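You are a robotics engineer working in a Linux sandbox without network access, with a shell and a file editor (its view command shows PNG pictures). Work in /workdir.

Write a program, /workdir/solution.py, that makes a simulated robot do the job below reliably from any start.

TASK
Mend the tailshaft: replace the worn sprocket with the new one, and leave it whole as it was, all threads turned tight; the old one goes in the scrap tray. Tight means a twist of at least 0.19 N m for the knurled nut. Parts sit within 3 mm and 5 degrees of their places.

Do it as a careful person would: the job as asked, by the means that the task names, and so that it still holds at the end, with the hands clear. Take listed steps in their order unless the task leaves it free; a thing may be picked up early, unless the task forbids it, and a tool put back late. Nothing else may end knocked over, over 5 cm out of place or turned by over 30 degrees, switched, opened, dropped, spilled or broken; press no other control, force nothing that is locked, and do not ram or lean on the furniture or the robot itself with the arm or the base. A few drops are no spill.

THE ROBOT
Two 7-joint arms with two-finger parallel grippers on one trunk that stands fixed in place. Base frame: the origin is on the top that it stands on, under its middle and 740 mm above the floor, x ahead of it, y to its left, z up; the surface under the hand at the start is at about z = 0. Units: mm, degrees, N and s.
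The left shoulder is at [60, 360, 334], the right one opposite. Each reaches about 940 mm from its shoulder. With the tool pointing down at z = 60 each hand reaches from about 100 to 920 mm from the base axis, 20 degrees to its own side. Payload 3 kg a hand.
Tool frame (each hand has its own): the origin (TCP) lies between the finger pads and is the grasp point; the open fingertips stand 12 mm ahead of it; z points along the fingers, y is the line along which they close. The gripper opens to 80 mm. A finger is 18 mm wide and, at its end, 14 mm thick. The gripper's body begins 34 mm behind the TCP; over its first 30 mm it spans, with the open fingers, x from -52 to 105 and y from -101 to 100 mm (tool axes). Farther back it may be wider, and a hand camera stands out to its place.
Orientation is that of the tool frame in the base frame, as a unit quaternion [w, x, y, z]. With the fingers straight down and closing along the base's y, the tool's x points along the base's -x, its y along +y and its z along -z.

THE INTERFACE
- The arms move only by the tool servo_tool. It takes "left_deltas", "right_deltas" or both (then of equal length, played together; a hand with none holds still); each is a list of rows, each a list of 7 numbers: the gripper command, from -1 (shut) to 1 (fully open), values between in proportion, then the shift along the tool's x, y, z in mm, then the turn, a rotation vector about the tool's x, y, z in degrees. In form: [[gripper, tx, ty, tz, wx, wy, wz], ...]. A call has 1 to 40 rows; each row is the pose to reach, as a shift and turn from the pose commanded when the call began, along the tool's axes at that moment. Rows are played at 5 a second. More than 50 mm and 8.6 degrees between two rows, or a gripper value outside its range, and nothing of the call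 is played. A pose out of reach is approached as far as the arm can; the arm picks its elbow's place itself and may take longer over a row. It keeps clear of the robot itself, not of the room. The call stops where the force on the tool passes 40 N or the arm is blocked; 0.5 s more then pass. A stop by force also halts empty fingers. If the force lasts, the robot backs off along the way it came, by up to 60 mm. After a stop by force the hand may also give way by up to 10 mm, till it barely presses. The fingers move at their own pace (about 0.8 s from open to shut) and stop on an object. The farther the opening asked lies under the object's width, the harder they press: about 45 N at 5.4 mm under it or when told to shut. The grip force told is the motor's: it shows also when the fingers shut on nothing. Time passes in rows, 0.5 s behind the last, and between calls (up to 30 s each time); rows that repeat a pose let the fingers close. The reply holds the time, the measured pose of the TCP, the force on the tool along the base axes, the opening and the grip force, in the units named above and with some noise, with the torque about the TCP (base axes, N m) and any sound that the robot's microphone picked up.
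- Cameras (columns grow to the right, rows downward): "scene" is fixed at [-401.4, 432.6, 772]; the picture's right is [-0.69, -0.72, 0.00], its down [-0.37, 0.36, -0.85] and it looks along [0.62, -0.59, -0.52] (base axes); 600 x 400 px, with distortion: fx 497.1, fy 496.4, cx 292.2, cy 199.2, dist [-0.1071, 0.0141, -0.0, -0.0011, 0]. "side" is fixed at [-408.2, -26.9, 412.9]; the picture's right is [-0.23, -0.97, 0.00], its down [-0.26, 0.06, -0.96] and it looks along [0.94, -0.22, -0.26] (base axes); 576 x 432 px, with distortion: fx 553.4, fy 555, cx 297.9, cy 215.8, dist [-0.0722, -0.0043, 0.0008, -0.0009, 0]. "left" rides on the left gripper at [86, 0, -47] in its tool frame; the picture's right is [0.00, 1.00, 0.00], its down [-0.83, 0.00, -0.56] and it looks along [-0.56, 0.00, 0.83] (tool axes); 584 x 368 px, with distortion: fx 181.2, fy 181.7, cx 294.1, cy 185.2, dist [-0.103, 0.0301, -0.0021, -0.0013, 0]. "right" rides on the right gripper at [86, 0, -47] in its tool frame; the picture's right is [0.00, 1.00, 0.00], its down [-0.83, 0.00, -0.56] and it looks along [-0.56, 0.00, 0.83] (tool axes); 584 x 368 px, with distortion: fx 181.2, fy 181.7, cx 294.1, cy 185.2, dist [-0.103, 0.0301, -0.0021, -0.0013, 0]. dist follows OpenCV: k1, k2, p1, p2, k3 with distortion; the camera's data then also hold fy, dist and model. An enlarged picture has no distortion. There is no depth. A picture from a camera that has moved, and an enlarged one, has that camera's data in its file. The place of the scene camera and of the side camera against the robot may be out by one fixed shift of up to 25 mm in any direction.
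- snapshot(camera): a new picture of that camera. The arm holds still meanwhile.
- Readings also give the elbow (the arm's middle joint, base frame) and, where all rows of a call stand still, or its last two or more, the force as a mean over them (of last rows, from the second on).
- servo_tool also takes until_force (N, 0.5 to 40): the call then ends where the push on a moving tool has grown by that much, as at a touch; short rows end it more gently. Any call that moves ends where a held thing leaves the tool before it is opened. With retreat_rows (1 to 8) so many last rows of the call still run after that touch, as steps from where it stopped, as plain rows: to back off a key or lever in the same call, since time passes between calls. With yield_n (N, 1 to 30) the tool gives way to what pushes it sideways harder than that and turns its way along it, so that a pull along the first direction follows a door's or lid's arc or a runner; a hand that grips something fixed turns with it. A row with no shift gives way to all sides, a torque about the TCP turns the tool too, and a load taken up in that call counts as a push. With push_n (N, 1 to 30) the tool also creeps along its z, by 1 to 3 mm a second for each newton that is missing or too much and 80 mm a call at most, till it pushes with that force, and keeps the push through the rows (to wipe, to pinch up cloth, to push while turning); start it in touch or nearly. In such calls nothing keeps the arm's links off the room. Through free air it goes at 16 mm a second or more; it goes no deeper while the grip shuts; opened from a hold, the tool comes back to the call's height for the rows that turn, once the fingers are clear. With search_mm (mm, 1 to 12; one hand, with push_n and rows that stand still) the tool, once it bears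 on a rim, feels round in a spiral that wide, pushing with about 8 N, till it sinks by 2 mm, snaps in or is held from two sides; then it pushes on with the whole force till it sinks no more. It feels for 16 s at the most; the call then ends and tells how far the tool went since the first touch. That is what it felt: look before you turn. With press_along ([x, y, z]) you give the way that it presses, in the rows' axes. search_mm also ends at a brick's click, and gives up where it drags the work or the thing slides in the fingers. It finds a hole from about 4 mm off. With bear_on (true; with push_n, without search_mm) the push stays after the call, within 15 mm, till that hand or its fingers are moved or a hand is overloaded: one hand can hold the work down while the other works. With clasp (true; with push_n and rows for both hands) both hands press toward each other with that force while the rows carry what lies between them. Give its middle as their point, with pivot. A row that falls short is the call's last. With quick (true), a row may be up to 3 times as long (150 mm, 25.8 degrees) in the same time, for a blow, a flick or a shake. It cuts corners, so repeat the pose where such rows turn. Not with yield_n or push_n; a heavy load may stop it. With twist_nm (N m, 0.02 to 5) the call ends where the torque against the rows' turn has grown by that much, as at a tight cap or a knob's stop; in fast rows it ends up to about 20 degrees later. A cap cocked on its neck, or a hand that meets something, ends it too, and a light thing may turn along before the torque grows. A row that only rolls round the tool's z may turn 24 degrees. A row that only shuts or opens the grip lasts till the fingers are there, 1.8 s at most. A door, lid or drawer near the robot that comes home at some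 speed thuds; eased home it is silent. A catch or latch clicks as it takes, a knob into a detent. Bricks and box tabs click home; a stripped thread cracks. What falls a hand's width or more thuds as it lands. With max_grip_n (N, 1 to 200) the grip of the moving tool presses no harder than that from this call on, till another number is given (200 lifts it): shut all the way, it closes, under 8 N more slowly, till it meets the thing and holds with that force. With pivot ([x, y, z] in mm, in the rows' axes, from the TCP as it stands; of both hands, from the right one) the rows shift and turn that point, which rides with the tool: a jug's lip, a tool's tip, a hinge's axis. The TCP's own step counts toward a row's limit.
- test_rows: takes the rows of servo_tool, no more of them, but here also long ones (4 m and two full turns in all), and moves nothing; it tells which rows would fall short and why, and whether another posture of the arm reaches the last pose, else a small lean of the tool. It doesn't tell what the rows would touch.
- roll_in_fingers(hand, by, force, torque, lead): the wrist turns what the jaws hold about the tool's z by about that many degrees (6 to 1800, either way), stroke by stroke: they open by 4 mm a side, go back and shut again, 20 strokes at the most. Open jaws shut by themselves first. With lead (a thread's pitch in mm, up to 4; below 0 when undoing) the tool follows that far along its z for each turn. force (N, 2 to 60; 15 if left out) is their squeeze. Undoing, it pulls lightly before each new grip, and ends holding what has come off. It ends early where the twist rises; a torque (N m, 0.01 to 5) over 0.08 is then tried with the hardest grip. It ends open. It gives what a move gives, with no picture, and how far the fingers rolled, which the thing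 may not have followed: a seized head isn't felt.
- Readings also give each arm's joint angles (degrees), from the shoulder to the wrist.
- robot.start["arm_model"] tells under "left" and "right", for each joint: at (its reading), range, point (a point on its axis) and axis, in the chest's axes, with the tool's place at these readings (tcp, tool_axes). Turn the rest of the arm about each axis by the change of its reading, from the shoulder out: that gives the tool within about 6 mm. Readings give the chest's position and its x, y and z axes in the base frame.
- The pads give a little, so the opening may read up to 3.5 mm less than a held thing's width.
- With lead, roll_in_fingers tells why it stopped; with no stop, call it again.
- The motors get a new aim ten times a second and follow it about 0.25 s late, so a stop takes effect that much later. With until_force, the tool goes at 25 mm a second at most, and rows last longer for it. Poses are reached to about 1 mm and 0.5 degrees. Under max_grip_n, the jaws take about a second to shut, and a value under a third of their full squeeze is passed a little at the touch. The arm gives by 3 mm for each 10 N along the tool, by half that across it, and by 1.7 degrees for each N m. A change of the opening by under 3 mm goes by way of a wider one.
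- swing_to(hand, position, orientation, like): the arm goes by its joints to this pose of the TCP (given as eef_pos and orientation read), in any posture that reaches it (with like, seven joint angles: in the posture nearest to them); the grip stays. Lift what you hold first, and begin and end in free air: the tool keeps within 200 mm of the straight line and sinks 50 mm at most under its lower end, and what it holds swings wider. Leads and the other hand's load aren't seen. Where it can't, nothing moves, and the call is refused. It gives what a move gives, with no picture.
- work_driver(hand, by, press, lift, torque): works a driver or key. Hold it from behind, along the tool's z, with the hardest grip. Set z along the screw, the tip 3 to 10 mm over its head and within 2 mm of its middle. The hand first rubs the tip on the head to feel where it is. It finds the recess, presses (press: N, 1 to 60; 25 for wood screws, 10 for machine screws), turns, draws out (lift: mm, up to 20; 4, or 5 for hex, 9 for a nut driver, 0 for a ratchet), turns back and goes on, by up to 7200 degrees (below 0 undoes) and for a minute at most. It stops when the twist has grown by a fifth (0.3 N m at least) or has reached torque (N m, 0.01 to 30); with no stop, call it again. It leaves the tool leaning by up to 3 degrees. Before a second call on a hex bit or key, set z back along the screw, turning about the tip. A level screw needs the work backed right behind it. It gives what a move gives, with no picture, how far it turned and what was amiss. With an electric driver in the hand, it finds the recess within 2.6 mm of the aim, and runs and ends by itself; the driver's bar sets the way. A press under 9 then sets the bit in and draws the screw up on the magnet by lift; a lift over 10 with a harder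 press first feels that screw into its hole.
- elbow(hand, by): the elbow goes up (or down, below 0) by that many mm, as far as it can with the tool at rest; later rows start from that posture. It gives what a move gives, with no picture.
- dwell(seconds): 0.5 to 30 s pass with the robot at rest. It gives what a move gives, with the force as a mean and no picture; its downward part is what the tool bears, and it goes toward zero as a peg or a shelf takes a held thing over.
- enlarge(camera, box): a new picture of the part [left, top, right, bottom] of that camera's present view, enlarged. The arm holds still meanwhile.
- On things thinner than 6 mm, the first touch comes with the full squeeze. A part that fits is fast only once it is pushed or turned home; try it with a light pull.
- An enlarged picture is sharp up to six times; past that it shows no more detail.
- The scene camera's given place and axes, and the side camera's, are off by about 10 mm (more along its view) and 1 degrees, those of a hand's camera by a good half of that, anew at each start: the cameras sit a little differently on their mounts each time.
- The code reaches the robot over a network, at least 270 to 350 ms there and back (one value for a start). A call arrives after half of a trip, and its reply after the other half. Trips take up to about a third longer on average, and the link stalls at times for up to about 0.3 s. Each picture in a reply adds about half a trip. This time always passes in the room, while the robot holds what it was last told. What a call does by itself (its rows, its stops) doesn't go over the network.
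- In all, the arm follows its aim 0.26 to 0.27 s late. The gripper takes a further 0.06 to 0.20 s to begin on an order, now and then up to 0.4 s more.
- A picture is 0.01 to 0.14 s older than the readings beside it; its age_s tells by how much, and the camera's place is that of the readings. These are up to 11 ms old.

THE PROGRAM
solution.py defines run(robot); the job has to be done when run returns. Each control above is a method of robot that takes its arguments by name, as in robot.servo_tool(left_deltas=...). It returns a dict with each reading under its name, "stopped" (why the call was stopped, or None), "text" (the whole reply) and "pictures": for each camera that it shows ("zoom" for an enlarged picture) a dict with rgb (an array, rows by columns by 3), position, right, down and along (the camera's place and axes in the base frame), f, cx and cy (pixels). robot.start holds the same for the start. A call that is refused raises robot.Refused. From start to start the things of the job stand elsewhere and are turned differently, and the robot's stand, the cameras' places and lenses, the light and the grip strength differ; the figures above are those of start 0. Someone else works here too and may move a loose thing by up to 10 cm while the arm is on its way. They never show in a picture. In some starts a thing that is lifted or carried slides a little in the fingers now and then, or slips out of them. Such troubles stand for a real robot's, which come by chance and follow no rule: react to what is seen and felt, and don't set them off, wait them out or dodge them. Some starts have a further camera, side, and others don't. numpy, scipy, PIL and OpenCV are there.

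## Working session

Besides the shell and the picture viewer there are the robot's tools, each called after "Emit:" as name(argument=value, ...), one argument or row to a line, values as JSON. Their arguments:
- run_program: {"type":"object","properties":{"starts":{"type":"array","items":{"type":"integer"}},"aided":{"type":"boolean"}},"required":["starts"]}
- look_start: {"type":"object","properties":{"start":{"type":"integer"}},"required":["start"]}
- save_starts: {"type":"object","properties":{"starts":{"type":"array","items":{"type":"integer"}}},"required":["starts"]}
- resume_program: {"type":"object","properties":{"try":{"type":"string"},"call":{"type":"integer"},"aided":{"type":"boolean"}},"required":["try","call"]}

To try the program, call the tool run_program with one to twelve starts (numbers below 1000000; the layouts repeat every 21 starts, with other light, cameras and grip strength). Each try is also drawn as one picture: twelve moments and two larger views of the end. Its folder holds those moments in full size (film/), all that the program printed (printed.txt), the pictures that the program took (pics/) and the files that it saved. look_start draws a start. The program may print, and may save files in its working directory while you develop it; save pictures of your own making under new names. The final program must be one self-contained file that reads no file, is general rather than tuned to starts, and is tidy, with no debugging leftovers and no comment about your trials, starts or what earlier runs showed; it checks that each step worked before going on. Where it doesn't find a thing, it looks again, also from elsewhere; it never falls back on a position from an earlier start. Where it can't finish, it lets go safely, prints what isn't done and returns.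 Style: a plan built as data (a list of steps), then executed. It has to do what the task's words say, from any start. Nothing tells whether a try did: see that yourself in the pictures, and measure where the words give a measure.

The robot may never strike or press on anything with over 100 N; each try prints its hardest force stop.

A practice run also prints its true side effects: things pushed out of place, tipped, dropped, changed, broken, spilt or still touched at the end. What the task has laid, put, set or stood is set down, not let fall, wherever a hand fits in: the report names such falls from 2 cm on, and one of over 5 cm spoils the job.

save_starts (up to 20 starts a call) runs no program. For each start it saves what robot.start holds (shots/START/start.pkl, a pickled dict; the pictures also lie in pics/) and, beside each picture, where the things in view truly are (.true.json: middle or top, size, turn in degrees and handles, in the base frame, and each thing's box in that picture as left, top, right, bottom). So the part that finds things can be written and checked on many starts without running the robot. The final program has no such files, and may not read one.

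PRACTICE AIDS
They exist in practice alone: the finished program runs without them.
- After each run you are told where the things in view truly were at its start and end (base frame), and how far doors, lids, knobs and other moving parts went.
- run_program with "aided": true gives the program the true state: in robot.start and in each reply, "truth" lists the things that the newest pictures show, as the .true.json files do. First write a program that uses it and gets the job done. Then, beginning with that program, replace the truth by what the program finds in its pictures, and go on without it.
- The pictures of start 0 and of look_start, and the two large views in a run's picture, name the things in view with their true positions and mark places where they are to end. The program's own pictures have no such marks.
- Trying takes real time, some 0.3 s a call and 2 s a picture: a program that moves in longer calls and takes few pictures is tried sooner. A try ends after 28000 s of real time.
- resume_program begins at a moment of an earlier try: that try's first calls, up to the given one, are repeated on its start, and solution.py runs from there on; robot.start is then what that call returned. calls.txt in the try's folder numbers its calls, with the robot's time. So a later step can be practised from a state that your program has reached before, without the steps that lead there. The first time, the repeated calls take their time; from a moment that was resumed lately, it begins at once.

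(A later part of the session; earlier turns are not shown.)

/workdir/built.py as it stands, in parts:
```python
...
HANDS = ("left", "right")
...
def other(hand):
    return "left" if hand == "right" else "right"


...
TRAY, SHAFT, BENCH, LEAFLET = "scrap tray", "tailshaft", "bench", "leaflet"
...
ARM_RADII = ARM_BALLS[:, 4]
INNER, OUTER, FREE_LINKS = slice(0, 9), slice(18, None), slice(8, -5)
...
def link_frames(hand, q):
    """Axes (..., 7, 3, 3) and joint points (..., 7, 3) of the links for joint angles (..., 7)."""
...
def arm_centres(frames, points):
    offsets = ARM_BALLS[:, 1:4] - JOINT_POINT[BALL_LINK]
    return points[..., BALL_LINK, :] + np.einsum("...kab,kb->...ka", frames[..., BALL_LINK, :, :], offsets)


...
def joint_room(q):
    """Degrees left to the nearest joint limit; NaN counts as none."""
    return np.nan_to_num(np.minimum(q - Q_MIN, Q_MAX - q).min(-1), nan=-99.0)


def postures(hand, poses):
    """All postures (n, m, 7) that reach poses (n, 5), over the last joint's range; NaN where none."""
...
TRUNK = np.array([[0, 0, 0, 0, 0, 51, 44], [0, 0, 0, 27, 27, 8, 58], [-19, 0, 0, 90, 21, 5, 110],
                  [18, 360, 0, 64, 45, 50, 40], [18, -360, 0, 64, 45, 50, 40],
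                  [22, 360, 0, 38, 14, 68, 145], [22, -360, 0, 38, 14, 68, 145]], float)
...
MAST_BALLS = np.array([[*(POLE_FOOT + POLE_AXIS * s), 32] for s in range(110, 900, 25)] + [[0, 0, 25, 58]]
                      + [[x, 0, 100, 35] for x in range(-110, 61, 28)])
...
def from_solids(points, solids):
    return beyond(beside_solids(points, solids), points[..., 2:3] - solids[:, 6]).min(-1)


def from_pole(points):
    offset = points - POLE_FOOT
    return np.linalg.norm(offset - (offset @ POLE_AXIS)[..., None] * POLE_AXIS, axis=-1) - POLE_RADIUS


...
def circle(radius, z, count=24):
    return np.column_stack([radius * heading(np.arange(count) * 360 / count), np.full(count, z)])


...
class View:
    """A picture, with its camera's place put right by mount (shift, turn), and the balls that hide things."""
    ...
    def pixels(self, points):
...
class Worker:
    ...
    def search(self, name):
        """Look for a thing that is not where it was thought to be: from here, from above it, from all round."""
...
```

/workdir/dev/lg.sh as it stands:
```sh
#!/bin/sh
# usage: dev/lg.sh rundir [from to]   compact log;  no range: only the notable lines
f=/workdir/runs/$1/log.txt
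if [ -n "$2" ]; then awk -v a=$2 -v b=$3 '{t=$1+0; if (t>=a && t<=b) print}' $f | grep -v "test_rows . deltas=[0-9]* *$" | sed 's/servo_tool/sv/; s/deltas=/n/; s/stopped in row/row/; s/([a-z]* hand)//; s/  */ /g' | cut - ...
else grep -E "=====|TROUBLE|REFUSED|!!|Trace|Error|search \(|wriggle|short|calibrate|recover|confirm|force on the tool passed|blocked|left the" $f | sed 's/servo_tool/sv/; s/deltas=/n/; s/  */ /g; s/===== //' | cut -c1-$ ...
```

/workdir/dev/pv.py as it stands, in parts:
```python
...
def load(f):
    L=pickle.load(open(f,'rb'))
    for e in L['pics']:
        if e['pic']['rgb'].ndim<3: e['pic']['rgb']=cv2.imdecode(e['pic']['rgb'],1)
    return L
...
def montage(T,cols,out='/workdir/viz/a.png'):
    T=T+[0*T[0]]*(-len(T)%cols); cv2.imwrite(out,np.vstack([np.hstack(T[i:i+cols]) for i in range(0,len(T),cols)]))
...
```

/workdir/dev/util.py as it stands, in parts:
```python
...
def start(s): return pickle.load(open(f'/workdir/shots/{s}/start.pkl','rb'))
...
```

```bash
cd /workdir; for s in 0 2 8 9 14 18; do cp runs/018_start$s/log.pkl data/r18_$s.pkl; echo "-- $s"; dev/lg.sh 018_start$s; done; du -sh data
```

```text
-- 0
0:fth 5:msh 
 5.5 calibrate ('left', 'knurled nut')
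39:tknnut 
 148.8 REFUSED swing_to it found no way there; nothing moved
 148.8 REFUSED swing_to it found no way there; nothing moved
 148.8 REFUSED swing_to it found no way there; nothing moved
 151.2 REFUSED swing_to it found no way there; nothing moved
 151.2 REFUSED swing_to it found no way there; nothing moved
 151.2 REFUSED swing_to it found no way there; nothing moved
 151.2 REFUSED swing_to it found no way there; nothing moved
 154.6 REFUSED swing_to it found no way there; nothing moved
 154.6 REFUSED swing_to it found no way there; nothing moved
 154.6 REFUSED swing_to it found no way there; nothing moved
 154.6 REFUSED swing_to it found no way there; nothing moved
 158.0 REFUSED swing_to it found no way there; nothing moved
 158.0 REFUSED swing_to it found no way there; nothing moved
 158.0 REFUSED swing_to it found no way there; nothing moved
 160.4 REFUSED swing_to it found no way there; nothing moved
 162.8 REFUSED swing_to it found no way there; nothing moved
 162.8 REFUSED swing_to it found no way there; nothing moved
 164.7 REFUSED swing_to it found no way there; nothing moved
 166.3 REFUSED swing_to it found no way there; nothing moved
 166.3 REFUSED swing_to it found no way there; nothing moved
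 166.3 REFUSED swing_to it found no way there; nothing moved
 166.3 REFUSED swing_to it found no way there; nothing moved
 166.3 REFUSED swing_to it found no way there; nothing moved
 171.2 REFUSED swing_to it found no way there; nothing moved
 171.2 REFUSED swing_to it found no way there; nothing moved
 171.2 REFUSED swing_to it found no way there; nothing moved
 171.2 REFUSED swing_to it found no way there; nothing moved
 171.2 REFUSED swing_to it found no way there; nothing moved
184:tthcol 206:tshbea 229:tspsle 253:tgudis 280:lwospr 
 296.3 #131 sv l n11 until_force=15 [223.1 -202.8 91.4 135.5 44.9] w 33.6 F [-0.6 0.9 0.2] STOP stopped in row 4 (left hand): the held thing left the tool; the commanded 
 296.3 TROUBLE in pick : the worn sprocket has left the fingers
 296.3 recover ()
302:lwospr 
 302.5 search ('worn sprocket',)
 347.4 REFUSED swing_to it found no way there; nothing moved
 347.4 REFUSED swing_to it found no way there; nothing moved
 347.4 REFUSED swing_to it found no way there; nothing moved
 347.4 REFUSED swing_to it found no way there; nothing moved
 347.4 REFUSED swing_to it found no way there; nothing moved
 347.4 REFUSED swing_to it found no way there; nothing moved
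 347.4 REFUSED swing_to it found no way there; nothing moved
 363.9 confirm ('worn sprocket',)
363:pnespr 405:pgudis 
 410.9 search ('guide disc',)
441:pspsle 
 481.7 confirm ('spacer sleeve',)
481:pshbea 512:pthcol 
 512.0 REFUSED swing_to it found no way there; nothing moved
543:pknnut 591:tknnut 
 725.5 search ('knurled nut',)
725:sthwor 
 725.5 search ('worn sprocket',)

-- 2
0:fth 5:msh 
 5.0 calibrate ('left', 'knurled nut')
 31.0 REFUSED swing_to it found no way there; nothing moved
 31.0 REFUSED swing_to it found no way there; nothing moved
 33.7 REFUSED swing_to it found no way there; nothing moved
 33.7 REFUSED swing_to it found no way there; nothing moved
 33.7 REFUSED swing_to it found no way there; nothing moved
 36.7 REFUSED swing_to it found no way there; nothing moved
 38.8 REFUSED swing_to it found no way there; nothing moved
 41.1 REFUSED swing_to it found no way there; nothing moved
51:tknnut 199:tthcol 221:tshbea 245:tspsle 271:tgudis 296:lwospr 
 324.8 REFUSED swing_to it found no way there; nothing moved
 324.8 REFUSED swing_to it found no way there; nothing moved
 327.0 REFUSED swing_to it found no way there; nothing moved
 328.9 REFUSED swing_to it found no way there; nothing moved
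 328.9 REFUSED swing_to it found no way there; nothing moved
 332.4 REFUSED swing_to it found no way there; nothing moved
 338.2 REFUSED swing_to it found no way there; nothing moved
 338.2 REFUSED swing_to it found no way there; nothing moved
 338.2 REFUSED swing_to it found no way there; nothing moved
 345.4 REFUSED swing_to it found no way there; nothing moved
 347.1 REFUSED swing_to it found no way there; nothing moved
 349.3 REFUSED swing_to it found no way there; nothing moved
 366.0 REFUSED swing_to it found no way there; nothing moved
 369.9 REFUSED swing_to it found no way there; nothing moved
 374.4 search ('scrap tray',)
 387.8 confirm ('worn sprocket',)
387:pnespr 460:pgudis 501:pspsle 535:pshbea 567:pthcol 588:pknnut 616:tknnut 
 736.2 search ('knurled nut',)
736:sthwor 
 736.2 search ('worn sprocket',)

-- 8
0:fth 5:msh 
 5.0 calibrate ('right', 'knurled nut')
40:tknnut 165:tthcol 192:tshbea 214:tspsle 239:tgudis 266:lwospr 
 321.4 confirm ('worn sprocket',)
321:pnespr 
 321.4 recover ()
324:pnespr 
 324.6 recover ()
327:pnespr 
 327.1 recover ()
329:pnespr 
 329.4 recover ()
331:pnespr 
 331.7 recover ()
333:pnespr 
 333.9 recover ()
336:pnespr 

-- 9
0:fth 4:msh 
 4.8 calibrate ('right', 'knurled nut')
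38:tknnut 199:tthcol 226:tshbea 
 242.8 REFUSED swing_to it found no way there; nothing moved
 248.2 REFUSED swing_to it found no way there; nothing moved
 250.5 REFUSED swing_to it found no way there; nothing moved
 254.8 REFUSED swing_to it found no way there; nothing moved
265:tspsle 293:tgudis 319:lwospr 
 369.8 confirm ('worn sprocket',)
369:pnespr 
 379.2 search ('new sprocket',)
 384.7 REFUSED swing_to it found no way there; nothing moved
 386.5 REFUSED swing_to it found no way there; nothing moved
 388.2 REFUSED swing_to it found no way there; nothing moved
 389.9 REFUSED swing_to it found no way there; nothing moved
 389.9 calibrate ('left', 'new sprocket')
 420.2 #182 swing_to l [-3.8 -224.6 91.1 -119.1 44.4] w 80.2 F [0.4 0.4 0.4] q [20, 70, 63, 122, -127, 18, -128] STOP stopped (left hand): the force on the tool passed it
 422.8 #184 swing_to l [-12.3 -224.3 88.8 -120.0 45.0] w 80.2 F [-0.5 1.4 -0.2] q [21, 70, 62, 122, -130, 18, -126] STOP stopped (left hand): the force on the tool passed
 426.0 #186 swing_to l [8.4 -223.2 105.1 -116.9 46.9] w 80.2 F [-1.3 0.5 -0.3] q [17, 70, 64, 123, -129, 16, -124] STOP stopped (left hand): the arm was blocked (forearm 
 428.9 #188 swing_to l [-11.3 -226.3 86.0 -119.9 45.2] w 80.2 F [-0.6 0.8 -0.2] q [22, 70, 62, 121, -130, 17, -125] STOP stopped (left hand): the force on the tool passed
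 430.5 #189 swing_to l [-2.5 -216.3 96.2 -118.4 43.8] w 80.2 F [1.2 -0.1 -1.0] q [20, 68, 62, 124, -125, 16, -126] STOP stopped (left hand): the force on the tool passed 
 435.1 REFUSED swing_to it found no way there; nothing moved
 436.9 REFUSED swing_to it found no way there; nothing moved
 436.9 REFUSED swing_to it found no way there; nothing moved
 436.9 REFUSED swing_to it found no way there; nothing moved
 441.1 REFUSED swing_to it found no way there; nothing moved
 445.1 REFUSED swing_to it found no way there; nothing moved
 447.6 REFUSED swing_to it found no way there; nothing moved
 449.5 REFUSED swing_to it found no way there; nothing moved
 452.5 REFUSED swing_to it found no way there; nothing moved
 456.9 REFUSED swing_to it found no way there; nothing moved
 459.0 REFUSED swing_to it found no way there; nothing moved
 459.0 REFUSED swing_to it found no way there; nothing moved
 461.1 REFUSED swing_to it found no way there; nothing moved
 463.4 REFUSED swing_to it found no way there; nothing moved
 465.0 REFUSED swing_to it found no way there; nothing moved
 467.9 REFUSED swing_to it found no way there; nothing moved
 469.8 REFUSED swing_to it found no way there; nothing moved
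 471.6 REFUSED swing_to it found no way there; nothing moved
 473.7 REFUSED swing_to it found no way there; nothing moved
 473.7 TROUBLE in calibrate : the views of the new sprocket from the left hand do not agree
 473.7 TROUBLE in pick : the views of the new sprocket from the left hand do not agree
 473.7 recover ()
 473.7 REFUSED sv row 1 steps farther than a row can; nothing moved

-- 14
0:fth 12:msh 
 12.6 calibrate ('right', 'knurled nut')
46:tknnut 163:tthcol 187:tshbea 210:tspsle 235:tgudis 261:lwospr 
 323.1 confirm ('worn sprocket',)
323:pnespr 
 331.6 REFUSED swing_to it found no way there; nothing moved
 333.3 REFUSED swing_to it found no way there; nothing moved
 334.9 REFUSED swing_to it found no way there; nothing moved
 336.7 REFUSED swing_to it found no way there; nothing moved
401:pgudis 455:pspsle 481:pshbea 503:pthcol 526:pknnut 561:tknnut 
 683.5 search ('knurled nut',)
683:sthwor 
 683.5 search ('worn sprocket',)

-- 18
0:fth 5:msh 
 5.2 calibrate ('right', 'knurled nut')
40:tknnut 176:tthcol 198:tshbea 221:tspsle 245:tgudis 271:lwospr 
 314.2 REFUSED swing_to it found no way there; nothing moved
 317.8 REFUSED swing_to it found no way there; nothing moved
 320.0 REFUSED swing_to it found no way there; nothing moved
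 320.0 REFUSED swing_to it found no way there; nothing moved
 320.0 REFUSED swing_to it found no way there; nothing moved
 333.7 confirm ('worn sprocket',)
333:pnespr 394:pgudis 419:pspsle 457:pshbea 483:pthcol 506:pknnut 541:tknnut 
 662.1 search ('knurled nut',)
662:sthwor 
 662.1 search ('worn sprocket',)

64M	data
```

View /workdir/runs/018_start9/film.png

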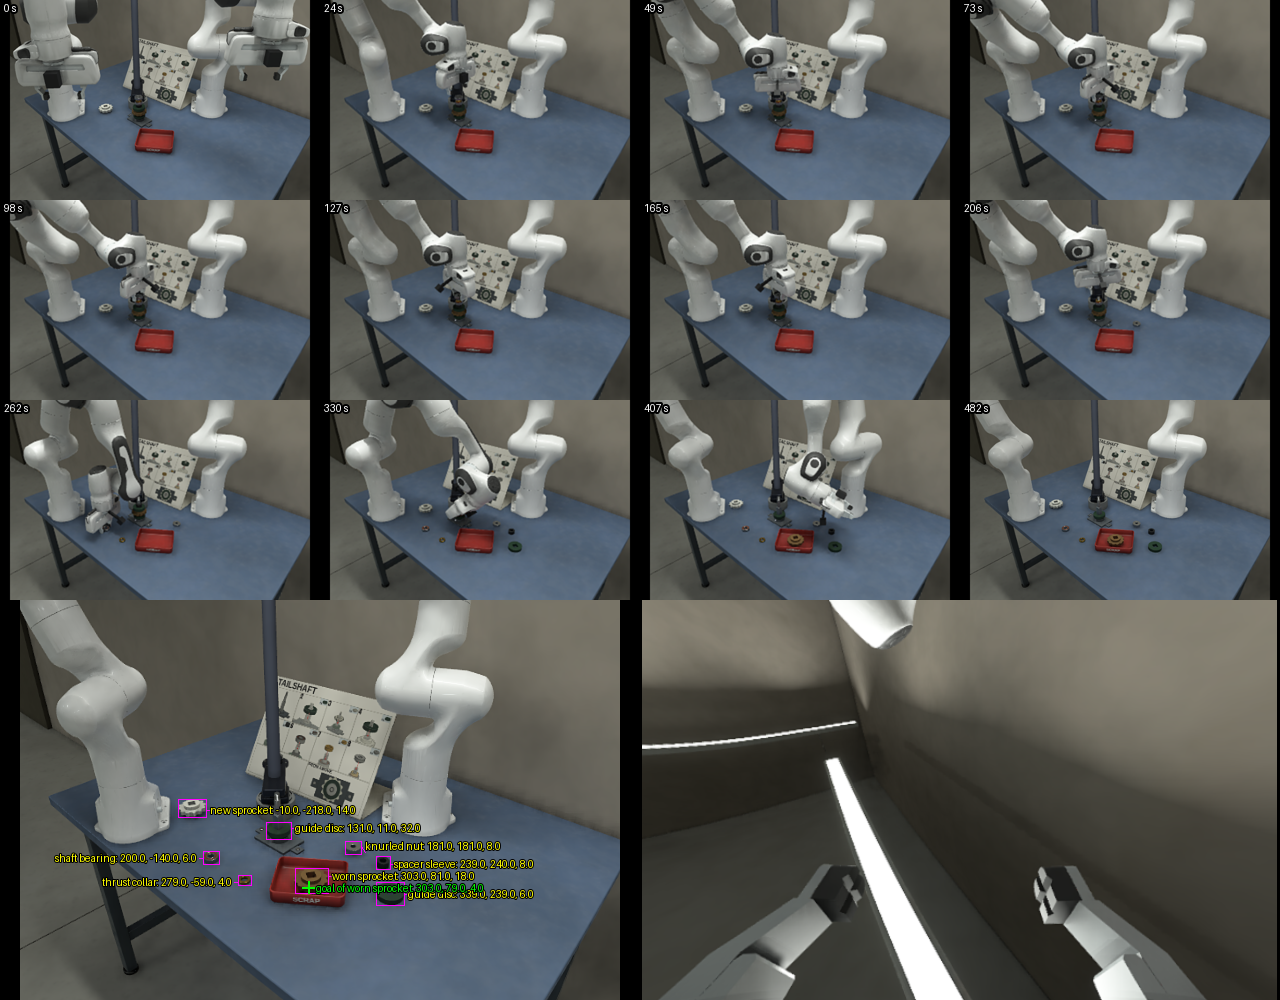

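```bash
cd /workdir; sed -i 's/grep -E "=====|TROUBLE|REFUSED|/grep -E "=====|TROUBLE|REFUSED s[ev]|/; s/|calibrate|recover|confirm|/|calibrate|confirm|/' dev/lg.sh; W=130 dev/lg.sh 018_start0 146 176 | uniq -c | cut -c6-; W=330 dev/lg.sh 018_start9 369 432 | grep -v "sightings scrap\|mount\|dwell\|enlarge" | uniq -c | cut -c6-; grep -h "blocked" runs/018_start9/log.txt | cut -c130-; sed -n 186,190p runs/018_start9/calls.txt | cut -c1-400
```

```text
 1  148.8 #59 swing_to l [401.4 -391.3 251.9 -170.6 -13.1] w 35.7 F [-0.3 -0.4 -0.2] q [67, 51, 0, 57, -12, 58, 83] 
 3  148.8 REFUSED swing_to it found no way there; nothing moved
 1  151.2 #60 swing_to l [401.8 -391.1 291.3 -170.7 -13.0] w 35.7 F [-0.5 -0.7 -0.8] q [67, 50, 0, 53, -12, 63, 82] 
 1  151.2 REFUSED swing_to it found no way there; nothing moved
 1  151.2 set_down ('bench',)
 1  151.2 approach left [280.0 -400.0 13.5 150.0 0.0] rise 40 cost 8
 3  151.2 REFUSED swing_to it found no way there; nothing moved
 1  154.6 #61 swing_to l [359.6 -439.5 305.4 157.6 -20.2] w 35.7 F [-0.8 0.7 -0.8] q [69, 56, 5, 42, -15, 62, 55] 
 1  154.6 REFUSED swing_to it found no way there; nothing moved
 1  154.6 set_down ('bench',)
 1  154.6 approach left [280.0 -400.0 13.5 105.0 0.0] rise 40 cost 9
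 3  154.6 REFUSED swing_to it found no way there; nothing moved
 1  158.0 #62 swing_to l [336.8 -365.8 101.3 132.9 2.7] w 35.7 F [-0.5 -0.2 -0.9] q [66, 61, 4, 56, 0, 64, 21] 
 1  158.0 REFUSED swing_to it found no way there; nothing moved
 1  158.0 set_down ('bench',)
 1  158.0 approach left [280.0 -400.0 13.5 60.0 0.0] rise 40 cost 8
 2  158.0 REFUSED swing_to it found no way there; nothing moved
 1  160.4 #63 swing_to l [337.9 -366.1 142.0 133.0 2.9] w 35.7 F [-0.7 0.4 -1.0] q [66, 58, 4, 56, 0, 68, 21] 
 1  160.4 REFUSED swing_to it found no way there; nothing moved
 1  162.8 #64 swing_to l [312.6 -408.0 85.6 94.3 -6.4] w 35.7 F [-0.6 0.9 -0.7] q [63, 71, 14, 44, -1, 63, -17] 
 1  162.8 REFUSED swing_to it found no way there; nothing moved
 1  162.8 set_down ('bench',)
 1  162.8 approach left [280.0 -400.0 13.5 15.0 0.0] rise 40 cost 9
 1  162.8 REFUSED swing_to it found no way there; nothing moved
 1  164.7 #65 swing_to l [312.5 -408.1 125.1 94.5 -6.2] w 35.7 F [0.4 -0.2 0.1] q [63, 67, 14, 46, -1, 66, -16] 
 1  164.7 REFUSED swing_to it found no way there; nothing moved
 1  166.3 #66 swing_to l [312.4 -407.9 163.9 94.5 -6.2] w 35.7 F [0.4 -0.3 -1.2] q [63, 64, 15, 45, -1, 69, -16] 
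 2  166.3 REFUSED swing_to it found no way there; nothing moved
 1  166.3 set_down ('bench',)
 1  166.3 approach left [280.0 -400.0 13.5 330.0 0.0] rise 40 cost 13
 3  166.3 REFUSED swing_to it found no way there; nothing moved
 1  171.2 #67 swing_to l [325.1 -351.6 154.4 19.8 -7.4] w 35.7 F [-0.5 0.3 -1.3] q [60, 59, 15, 53, -6, 76, -89] 
 1  171.2 REFUSED swing_to it found no way there; nothing moved
 1  171.2 set_down ('bench',)
 1  171.2 approach left [280.0 -400.0 13.5 285.0 0.0] rise 40 cost 11
 4  171.2 REFUSED swing_to it found no way there; nothing moved
 1  171.2 set_down ('bench',)
 1  171.2 approach left [420.0 -160.0 13.5 195.0 0.0] rise 40 cost 13
 1  369.8 #161 sv r n6 until_force=10 [303.8 80.1 89.6 179.9 19.9] w 57.8 F [-0.2 0.1 0.3] 
 1  369.8 confirm ('worn sprocket',)
 1  369.8 match worn sprocket from [303.5 80.5 4.0 10.0] -> [303.1 82.0 4.0 10.0] q 0.59 true [303.0, 81.0, 18.0] yaw 11.0 tilt 0
 1  369.8 ===== put the new sprocket on
 1  369.8 pick new sprocket right tilt 45 w 70.0 pose [40.2 -162.3 21.3 194.8 45.0] cost 51
 1  369.8 approach right [40.2 -162.3 21.3 194.8 45.0] rise 40 cost 51
 1  373.9 #163 swing_to r [88.9 -194.6 124.1 98.9 -23.8] w 57.8 F [0.2 -0.9 -0.1] q [2, -13, 64, 166, 28, 73, 110] cpu 0.7
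 1  377.5 #164 swing_to r [40.0 -162.4 61.4 -165.3 45.1] w 57.8 F [-0.6 -0.3 0.5] q [-31, -14, 109, 170, 65, 60, -1] 
 1  379.2 #166 sv r n1 [40.5 -162.3 61.2 -165.3 45.1] w 79.6 F [0.2 -0.1 -0.8] 
 1  379.2 match new sprocket from [37.8 -162.9 0.0 14.8] -> [31.0 -167.6 5.0 32.8] q 0.06 true [-10.0, -218.0, 14.0] yaw -72.0 tilt 0
 1  379.2 search ('new sprocket',)
 1  379.2 #168 snapshot r pic 14 
 1  379.2 sightings new sprocket 1 views ['[-9.0 -214.5 0.0 0.0] 0.87', '[63.1 -60.4 0.0 0.0] 0.62', '[-195.8 -67.5 0.0 0.0] 0.47'] true [-10.0, -218.0, 14.0] yaw -72.0 tilt 0
 1  379.2 match new sprocket from [-9.0 -214.5 0.0 0.0] -> [-8.7 -215.2 1.7 18.2] q 0.64 true [-10.0, -218.0, 14.0] yaw -72.0 tilt 0
 1  379.2 pick new sprocket right tilt 45 w 70.0 pose [-11.0 -214.4 21.3 318.2 45.0] cost 39
 1  379.2 approach right [-11.0 -214.4 21.3 318.2 45.0] rise 40 cost 39
 1  379.2 pick new sprocket right tilt 55 w 41.4 pose [-5.7 -212.2 35.5 228.2 55.0] cost 39
 1  379.2 approach right [-5.7 -212.2 35.5 228.2 55.0] rise 40 cost 39
 1  384.7 #170 swing_to r [123.4 -166.8 77.1 -144.4 36.5] w 79.6 F [-0.2 -0.4 0.3] q [-9, 2, 73, 166, 10, 50, 24] cpu 0.9
 1  384.7 REFUSED swing_to it found no way there; nothing moved
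 1  386.5 #171 swing_to r [50.7 -190.5 81.3 -143.0 56.6] w 79.6 F [-0.2 0.0 0.1] q [0, 16, 61, 166, 13, 58, 17] 
 1  386.5 REFUSED swing_to it found no way there; nothing moved
 1  388.2 #172 swing_to r [32.8 -191.1 101.4 -143.4 65.2] w 79.6 F [-0.4 -0.5 -0.3] q [3, 18, 59, 163, 15, 67, 20] 
 1  388.2 REFUSED swing_to it found no way there; nothing moved
 1  389.9 #173 swing_to r [70.4 -170.5 73.7 -157.2 51.9] w 79.6 F [0.5 0.8 0.2] q [-6, 17, 63, 166, 14, 53, 29] 
 1  389.9 REFUSED swing_to it found no way there; nothing moved
 1  389.9 pick new sprocket right tilt 55 w 41.4 pose [-13.6 -213.7 35.5 333.2 55.0] cost 52
 1  389.9 approach right [-13.6 -213.7 35.5 333.2 55.0] rise 40 cost 52
 1  389.9 pick new sprocket right tilt 55 w 41.4 pose [-11.9 -211.8 35.5 303.2 55.0] cost 70
 1  389.9 approach right [-11.9 -211.8 35.5 303.2 55.0] rise 40 cost 70
 1  389.9 pick new sprocket right tilt 45 w 41.4 pose [-10.6 -214.1 36.0 308.2 45.0] cost 105
 1  389.9 approach right [-10.6 -214.1 36.0 308.2 45.0] rise 40 cost 105
 1  389.9 pick new sprocket right tilt 45 w 41.4 pose [-11.3 -214.9 36.0 333.2 45.0] cost 132
 1  389.9 approach right [-11.3 -214.9 36.0 333.2 45.0] rise 40 cost 132
 1  389.9 pick new sprocket right tilt 55 w 41.4 pose [-12.6 -212.3 35.5 313.2 55.0] cost 163
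 1  389.9 approach right [-12.6 -212.3 35.5 313.2 55.0] rise 40 cost 163
 1  389.9 pick new sprocket right tilt 55 w 41.4 pose [-13.2 -213.0 35.5 323.2 55.0] cost 199
 1  389.9 approach right [-13.2 -213.0 35.5 323.2 55.0] rise 40 cost 199
 1  389.9 pick new sprocket left tilt 45 w 41.4 pose [-7.8 -213.9 36.0 238.2 45.0] cost 27
 1  389.9 calibrate ('left', 'new sprocket')
 1  389.9 approach left [-9.1 -216.0 148.0 255.0 30.0] rise 0 cost 28
 1  394.6 #174 swing_to r [275.5 -61.6 131.4 -167.7 20.4] w 79.6 F [0.3 0.2 0.8] q [3, 0, 46, 151, 17, 46, 24] cpu 2.6
 1  397.1 #175 swing_to r [378.5 209.8 578.6 -118.8 -41.6] w 79.6 F [-0.1 -0.6 -0.9] q [49, -4, 10, 104, 9, 40, -4] 
 1  400.0 #176 swing_to r [215.1 -52.5 1089.1 -98.6 -92.1] w 79.6 F [0.4 0.6 -0.5] q [78, -24, -11, 65, 18, 49, -17] 
 1  407.3 #177 swing_to l [307.6 290.6 156.0 -102.6 -64.0] w 80.2 F [-0.2 0.1 0.2] q [-26, -19, 79, 166, -39, 63, -196] 
 1  411.0 #178 swing_to l [-8.9 -215.9 147.6 -104.9 30.1] w 80.2 F [0.0 0.5 -0.4] q [68, 22, 19, 133, -60, -4, -140] 
 1  412.3 match new sprocket from [-9.1 -216.0 0.0 18.2] -> [-12.8 -219.8 -6.7 20.1] q 0.60 true [-10.0, -218.0, 14.0] yaw -72.0 tilt 0
 1  412.3 approach left [-13.1 -221.2 73.0 240.0 45.0] rise 0 cost 20
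 1  417.2 #181 swing_to l [112.1 -145.7 189.6 -98.4 26.3] w 80.2 F [-0.4 -0.3 -0.4] q [-6, 30, 78, 147, -44, 11, -168] cpu 1.3
 1  420.2 #182 swing_to l [-3.8 -224.6 91.1 -119.1 44.4] w 80.2 F [0.4 0.4 0.4] q [20, 70, 63, 122, -127, 18, -128] STOP stopped : the force on the tool passed its limit at 40 N (the readings are from after the stop); the commanded pose is now the measured one 
 1  421.5 #183 swing_to l [-13.1 -221.1 113.1 -120.1 44.7] w 80.2 F [0.1 -0.5 -0.8] q [20, 67, 64, 124, -125, 17, -127] 
 1  422.8 #184 swing_to l [-12.3 -224.3 88.8 -120.0 45.0] w 80.2 F [-0.5 1.4 -0.2] q [21, 70, 62, 122, -130, 18, -126] STOP stopped : the force on the tool passed its limit at 40 N (the readings are from after the stop); the commanded pose is now the measured one 
 1  424.4 #185 swing_to l [58.0 -204.3 177.6 -108.6 51.5] w 80.2 F [0.3 0.0 -0.7] q [3, 68, 72, 130, -126, 14, -118] 
 1  426.0 #186 swing_to l [8.4 -223.2 105.1 -116.9 46.9] w 80.2 F [-1.3 0.5 -0.3] q [17, 70, 64, 123, -129, 16, -124] STOP stopped : the arm was blocked (forearm on something outside); the commanded pose is now the measured one 
 1  427.4 #187 swing_to l [-13.4 -221.2 152.9 -119.8 44.9] w 80.2 F [-0.2 -0.5 -0.7] q [18, 61, 67, 126, -118, 16, -129] 
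 1  428.9 #188 swing_to l [-11.3 -226.3 86.0 -119.9 45.2] w 80.2 F [-0.6 0.8 -0.2] q [22, 70, 62, 121, -130, 17, -125] STOP stopped : the force on the tool passed its limit at 40 N (the readings are from after the stop); the commanded pose is now the measured one 
 1  428.9 approach left [-13.1 -221.2 73.0 315.0 45.0] rise 0 cost 32
 1  428.9 approach left [-13.1 -221.2 73.0 330.0 45.0] rise 0 cost 32
 1  430.5 #189 swing_to l [-2.5 -216.3 96.2 -118.4 43.8] w 80.2 F [1.2 -0.1 -1.0] q [20, 68, 62, 124, -125, 16, -126] STOP stopped : the force on the tool passed its limit at 40 N (the readings are from after the stop); the commanded pose is now the measured one 
d (left hand): the arm was blocked (forearm on something outside); the commanded pose is now the measured one 
186 426.0 s swing_to
187 427.4 s swing_to
188 428.9 s swing_to
189 430.5 s swing_to
190 433.1 s swing_to
```

```bash
cd /workdir; cat > dev/c1.py <<'EOF'
import sys; sys.argv=sys.argv[:1]
exec(open('/workdir/dev/pv.py').read())
def gaps(h,q,o):
    c=arm_centres(*link_frames(h,np.array(q,float))); oc=arm_centres(*link_frames(other(h),np.array(o,float)))
    d=np.linalg.norm(c[:,None]-oc,axis=2)-ARM_RADII[:,None]-ARM_RADII; i,j=np.unravel_index(d.argmin(),d.shape)
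    s=np.linalg.norm(c[OUTER,None]-c[INNER],axis=2)-ARM_RADII[OUTER,None]-ARM_RADII[INNER]; k,l=np.unravel_index(s.argmin(),s.shape)
    p=from_pole(c)-ARM_RADII
    return f'other {d.min():.0f} ({i},{j}) self {s.min():.0f} ({k+18},{l}) pole {p.min():.0f} ({p.argmin()}) at {c[p.argmin()]}'
if __name__=='__main__':
    L=load('data/r18_0.pkl'); o=L['pics'][12]['joints']['right']; print(o)
    for q in ([66,61,4,56,0,64,21],[63,71,14,44,-1,63,-17],[63,64,15,45,-1,69,-16],[60,59,15,53,-6,76,-89]): print('ok',gaps('left',q,o))
    for az in (150,105,60,15):
        Q=postures('left',np.array([[280,-400,53.5,az,0.]]))[0]; Q=Q[joint_room(Q)>3]; q=Q[np.argmin(np.abs(Q[:,2])+np.abs(Q[:,4]))]; print(az,q,gaps('left',q,o))
    L=load('data/r18_9.pkl'); o=L['pics'][-1]['joints']['right']; print(o,L['leaflet'],L['places'][SHAFT])
    for q in ([20,70,63,122,-127,18,-128],[17,70,64,123,-129,16,-124],[20,67,64,124,-125,17,-127],[18,61,67,126,-118,16,-129]):
        print(gaps('left',q,o)); c=arm_centres(*link_frames('left',np.array(q,float)))
        ds=from_solids(c,np.array([[131,11,0,0,0,9,130.]]))-ARM_RADII; dt=from_solids(c,TRUNK)-ARM_RADII; print('   shaft',ds.min().round(),ds.argmin(),'trunk',dt[8:].min().round(),dt[8:].argmin()+8,c[dt[8:].argmin()+8])
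    print(c[8:].round())
EOF
python3 dev/c1.py; ls runs/018_start9/film; python3 dev/pv.py data/r18_9.pkl 3 584 13 14 15 16
```

```text
[ 43.3 -25.   18.4  68.4 -13.2 103.4 -51. ]
ok other 133 (26,2) self 396 (20,8) pole 110 (11) at [129.8  46.8 419.2]
ok other 104 (29,0) self 395 (20,8) pole 107 (11) at [137.7  39.9 374.9]
ok other 75 (29,2) self 395 (20,8) pole 112 (11) at [133.   46.4 414.9]
ok other 144 (24,2) self 396 (20,8) pole 132 (11) at [145.2  57.8 441.8]
150 [75.  69.7 -2.4 48.1  2.6 62.3 43. ] other 69 (22,2) self 395 (20,8) pole 59 (11) at [ 91.5  30.9 364.4]
105 [75.  69.7 -2.4 48.1  2.6 62.3 -2. ] other 69 (22,2) self 395 (20,8) pole 59 (11) at [ 91.5  30.9 364.4]
60 [ 75.   69.7  -2.4  48.1   2.6  62.3 -47. ] other 69 (22,2) self 395 (20,8) pole 59 (11) at [ 91.5  30.9 364.4]
15 [ 75.   69.7  -2.4  48.1   2.6  62.3 -92. ] other 69 (22,2) self 395 (20,8) pole 59 (11) at [ 91.5  30.9 364.4]
[ 77.8 -24.2 -10.9  65.2  18.3  49.1 -16.8] [-150.   124.    48.3] [131.1  12.    0.   45.1]
other 40 (29,0) self 273 (22,2) pole 61 (22) at [ 82.9 -77.6 268.6]
   shaft 78.0 20 trunk 16.0 29 [  77.6 -223.4  137.2]
other 48 (31,0) self 263 (22,2) pole 68 (25) at [  -2.5 -117.5  193.4]
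   shaft 79.0 20 trunk 25.0 30 [  15.5 -218.3  114.1]
other 42 (29,0) self 264 (22,2) pole 54 (22) at [ 75.6 -72.  285. ]
   shaft 84.0 20 trunk 22.0 29 [  66.7 -217.   152.8]
other 42 (29,0) self 261 (22,2) pole 64 (22) at [ 78.5 -73.  325.1]
   shaft 112.0 20 trunk 27.0 30 [  -1.2 -217.8  158.1]
[[ 252.  288.  443.]
 [ 346.  212.  412.]
 [ 309.  238.  430.]
 [ 283.  184.  506.]
 [ 303.  135.  464.]
 [ 310.   77.  421.]
 [ 275.   41.  387.]
 [ 259.  -24.  384.]
 [ 240.  -80.  374.]
 [ 212. -122.  349.]
 [ 168. -160.  304.]
 [ 155. -123.  278.]
 [ 145.  -95.  259.]
 [ 107.  -91.  285.]
 [  79.  -73.  325.]
 [  62. -104.  290.]
 [  43. -138.  250.]
 [ -20. -117.  238.]
 [  94. -180.  238.]
 [  16. -187.  194.]
 [ -42. -155.  194.]
 [  74. -219.  194.]
 [  -1. -218.  158.]
 [ -18. -247.  255.]]
00_0s.png
01_24s.png
02_49s.png
03_73s.png
04_98s.png
05_127s.png
06_165s.png
07_206s.png
08_262s.png
09_330s.png
10_407s.png
11_482s.png
```

```bash
cd /workdir; python3 - <<'EOF'
import sys; sys.argv=sys.argv[:1]
exec(open('/workdir/dev/pv.py').read())
import json
L=load('data/r18_9.pkl'); print(len(L['pics']))
st=pickle.load(open('shots/9/start.pkl','rb')); pic=st['pictures']['scene']; v=View(pic,np.zeros(6),MAST_BALLS); print(pic['position'],list(st['pictures']))
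im=cv2.imread('runs/018_start9/film/11_482s.png'); print(im.shape); k=3; im=cv2.resize(im,(600*k,400*k),interpolation=cv2.INTER_CUBIC)
c=arm_centres(*link_frames('left',np.array([21,71.5,62,121.5,-131,18,-126.])))
print(c[14:].round())
for p,r in zip(c,ARM_RADII):
    u=v.pixels(p)*k; cv2.circle(im,tuple(u.astype(int).tolist()),int(r*k*pic['f']/((p-v.position)@v.axes[:,2])),(0,255,255),1)
for b in MAST_BALLS:
    u=v.pixels(b[:3])*k; cv2.circle(im,tuple(u.astype(int).tolist()),2,(0,0,255),-1)
cv2.imwrite('viz/a.png',im[:800,200:1500])
EOF
```

```text
17
[1110.9   74.1  671.8] ['scene', 'right', 'left', 'side']
(400, 640, 3)
[[ 284.   29.  316.]
 [ 263.  -35.  314.]
 [ 240.  -89.  306.]
 [ 208. -130.  283.]
 [ 162. -165.  239.]
 [ 152. -128.  211.]
 [ 144. -101.  191.]
 [ 106.  -94.  215.]
 [  77.  -73.  254.]
 [  60. -104.  219.]
 [  40. -138.  180.]
 [ -22. -116.  167.]
 [  90. -181.  168.]
 [  13. -187.  123.]
 [ -45. -154.  123.]
 [  70. -220.  124.]
 [  -5. -218.   88.]
 [ -22. -246.  185.]]
```

View /workdir/viz/a.png

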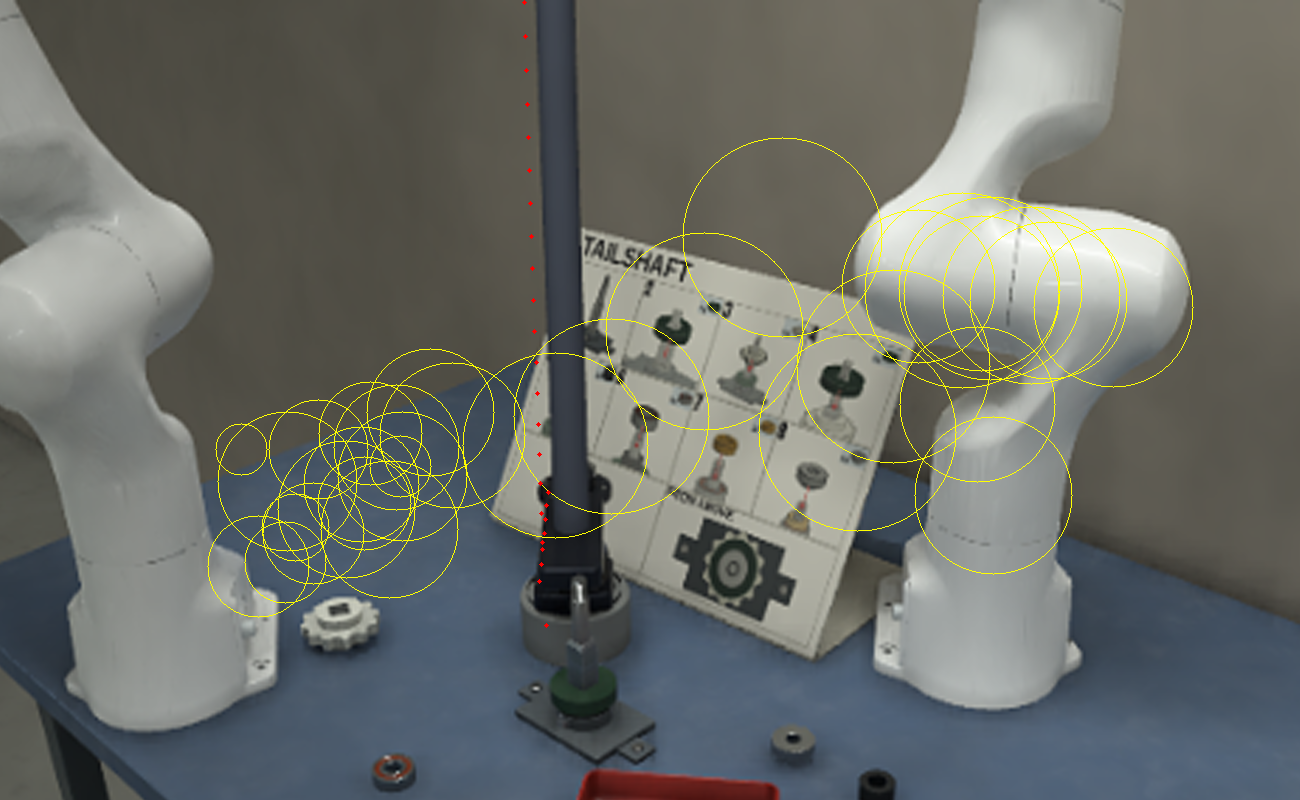

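```bash
cd /workdir; grep -E "^ *(26[0-3]|32[89]|33[01]|40[67]|2[34]|4[89])\.[0-9].*swing_to" runs/018_start9/log.txt | cut -c1-150; python3 - <<'EOF'
import sys; sys.argv=sys.argv[:1]
exec(open('/workdir/dev/pv.py').read())
import re
st=pickle.load(open('shots/9/start.pkl','rb')); pic=st['pictures']['scene']; v=View(pic,np.zeros(6),MAST_BALLS)
sw=[(float(l[:6]),l.split('swing_to ')[1][0],eval(re.search(r'q (\[.*?\])',l).group(1))) for l in open('runs/018_start9/log.txt') if ' swing_to ' in l and ' q [' in l]
T=[]
for f,t in (('01_24s',24),('08_262s',262),('09_330s',330),('10_407s',407)):
    tt,h,q=min(sw,key=lambda s:abs(s[0]-t-0.4)); print(t,tt,h,q); h={'l':'left','r':'right'}[h]
    im=cv2.imread(f'runs/018_start9/film/{f}.png'); k=2; im=cv2.resize(im,None,fx=k,fy=k,interpolation=cv2.INTER_CUBIC)
    c=arm_centres(*link_frames(h,np.array(q,float)))
    for i,(p,r) in enumerate(zip(c,ARM_RADII)):
        u=(v.pixels(p)+[10,0])*k; cv2.circle(im,tuple(u.astype(int).tolist()),int(r*k*pic['f']/((p-v.position)@v.axes[:,2])),(0,0,255) if 15<=i<=18 else (0,255,255),1)
    T.append(im[:520,150:950])
montage(T,2)
EOF
```

```text
 407.3   #177 swing_to l  [307.6 290.6 156.0 -102.6 -64.0] w 80.2 F [-0.2 0.1 0.2] q [-26, -19, 79, 166, -39, 63, -196]  
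24 22.2 r [111, -15, -36, 159, -16, 34, 44]
262 258.8 r [30, 19, 39, 153, 135, -17, 52]
330 338.0 r [60, 17, 12, 123, 28, 86, 18]
407 407.3 l [-26, -19, 79, 166, -39, 63, -196]
```

View /workdir/viz/a.png

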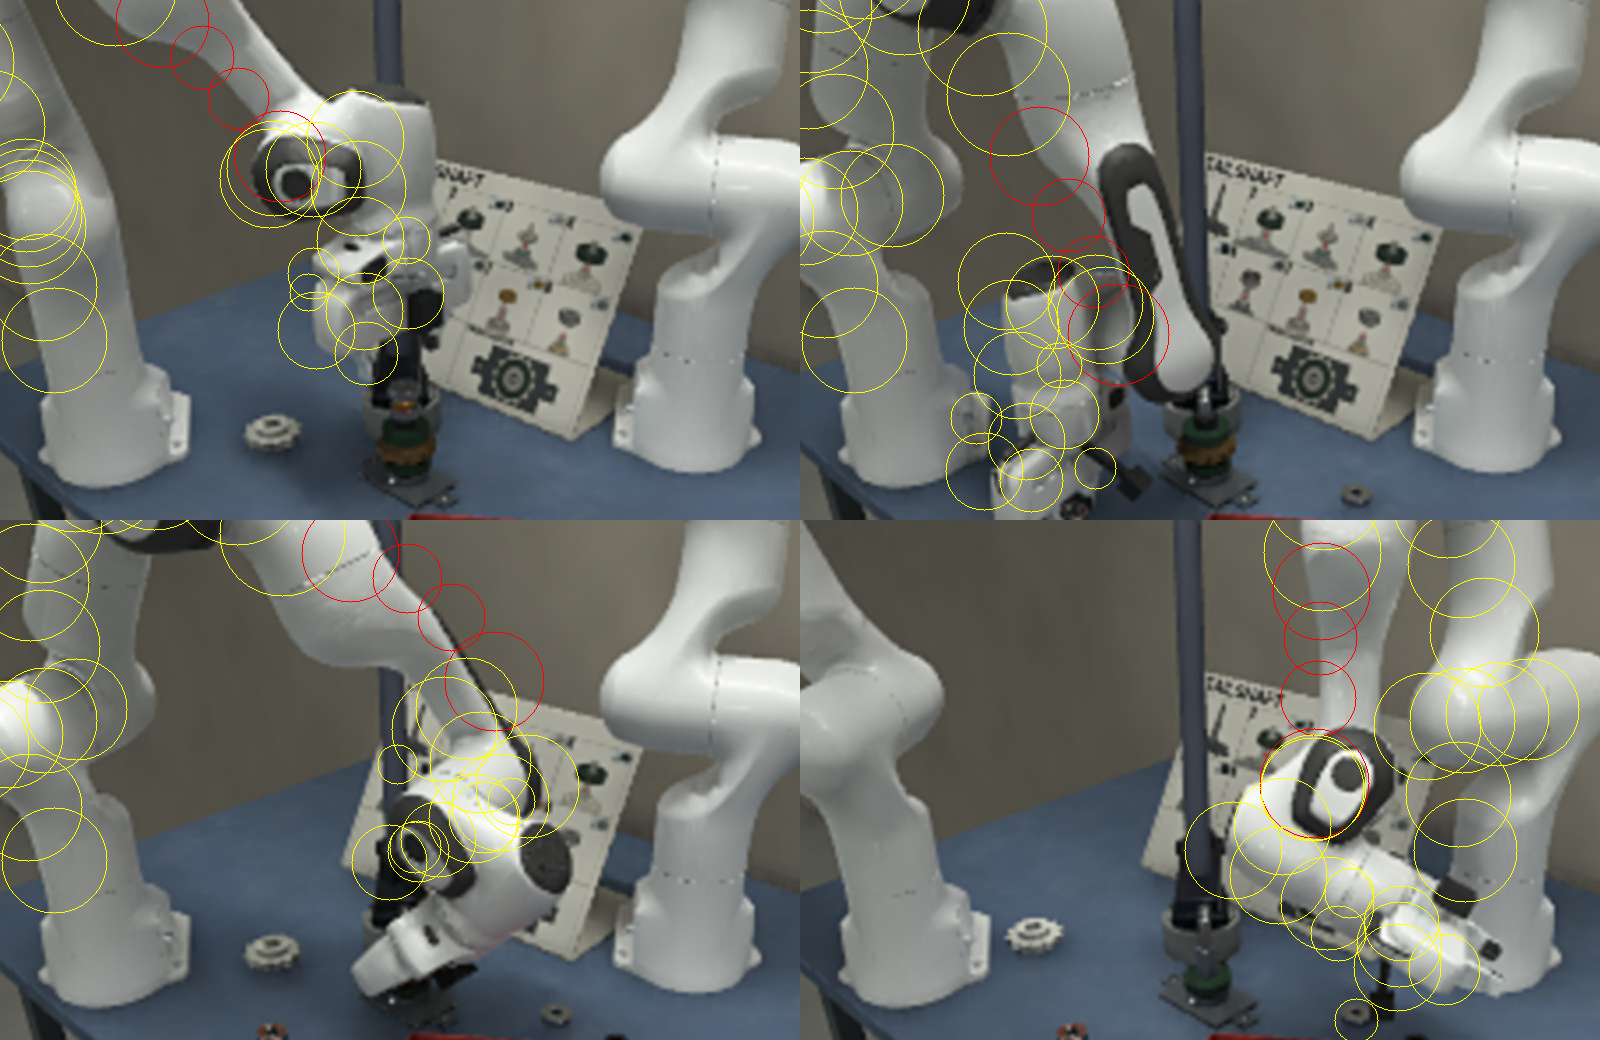

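```bash
cd /workdir; python3 - <<'EOF'
import sys; sys.argv=sys.argv[:1]
exec(open('/workdir/dev/pv.py').read())
cam=np.array([1110.9,74.1,671.8])
for h,q in (('right',[111,-15,-36,159,-16,34,44]),('right',[30,19,39,153,135,-17,52]),('left',[-26,-19,79,166,-39,63,-196])):
    c=arm_centres(*link_frames(h,np.array(q,float))); print(h,'bulge nearer than wrist by',round(np.linalg.norm(c[20]-cam)-np.linalg.norm(c[18]-cam)))
EOF
python3 - <<'EOF'
import sys; sys.argv=sys.argv[:1]
exec(open('/workdir/dev/pv.py').read())
# the other arm as the hand cameras and the side camera see it, at the start
T=[]
for s,cam in ((9,'scene'),(9,'side'),(0,'side'),(3,'side'),(11,'scene'),(14,'scene')):
    st=pickle.load(open(f'/workdir/shots/{s}/start.pkl','rb'))
    if cam not in st['pictures']: continue
    pic=st['pictures'][cam]; v=View(pic,np.zeros(6),MAST_BALLS); k=1.5
    im=cv2.resize(pic['rgb'][...,::-1],None,fx=k,fy=k,interpolation=cv2.INTER_CUBIC)
    for h in HANDS:
        c=arm_centres(*link_frames(h,np.array(st[h+'_joint angles'],float)))
        for i,(p,r) in enumerate(zip(c,ARM_RADII)):
            d=(p-v.position)@v.axes[:,2]
            if d>150: cv2.circle(im,tuple((v.pixels(p)*k).clip(-3000,3000).astype(int).tolist()),int(r*k*pic['f']/d),(0,0,255) if 15<=i<=18 else (0,255,255),1)
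    T.append(cv2.resize(im,(640,440)))
montage(T,3)
EOF
```

```text
right bulge nearer than wrist by -78
right bulge nearer than wrist by 73
left bulge nearer than wrist by 82
```

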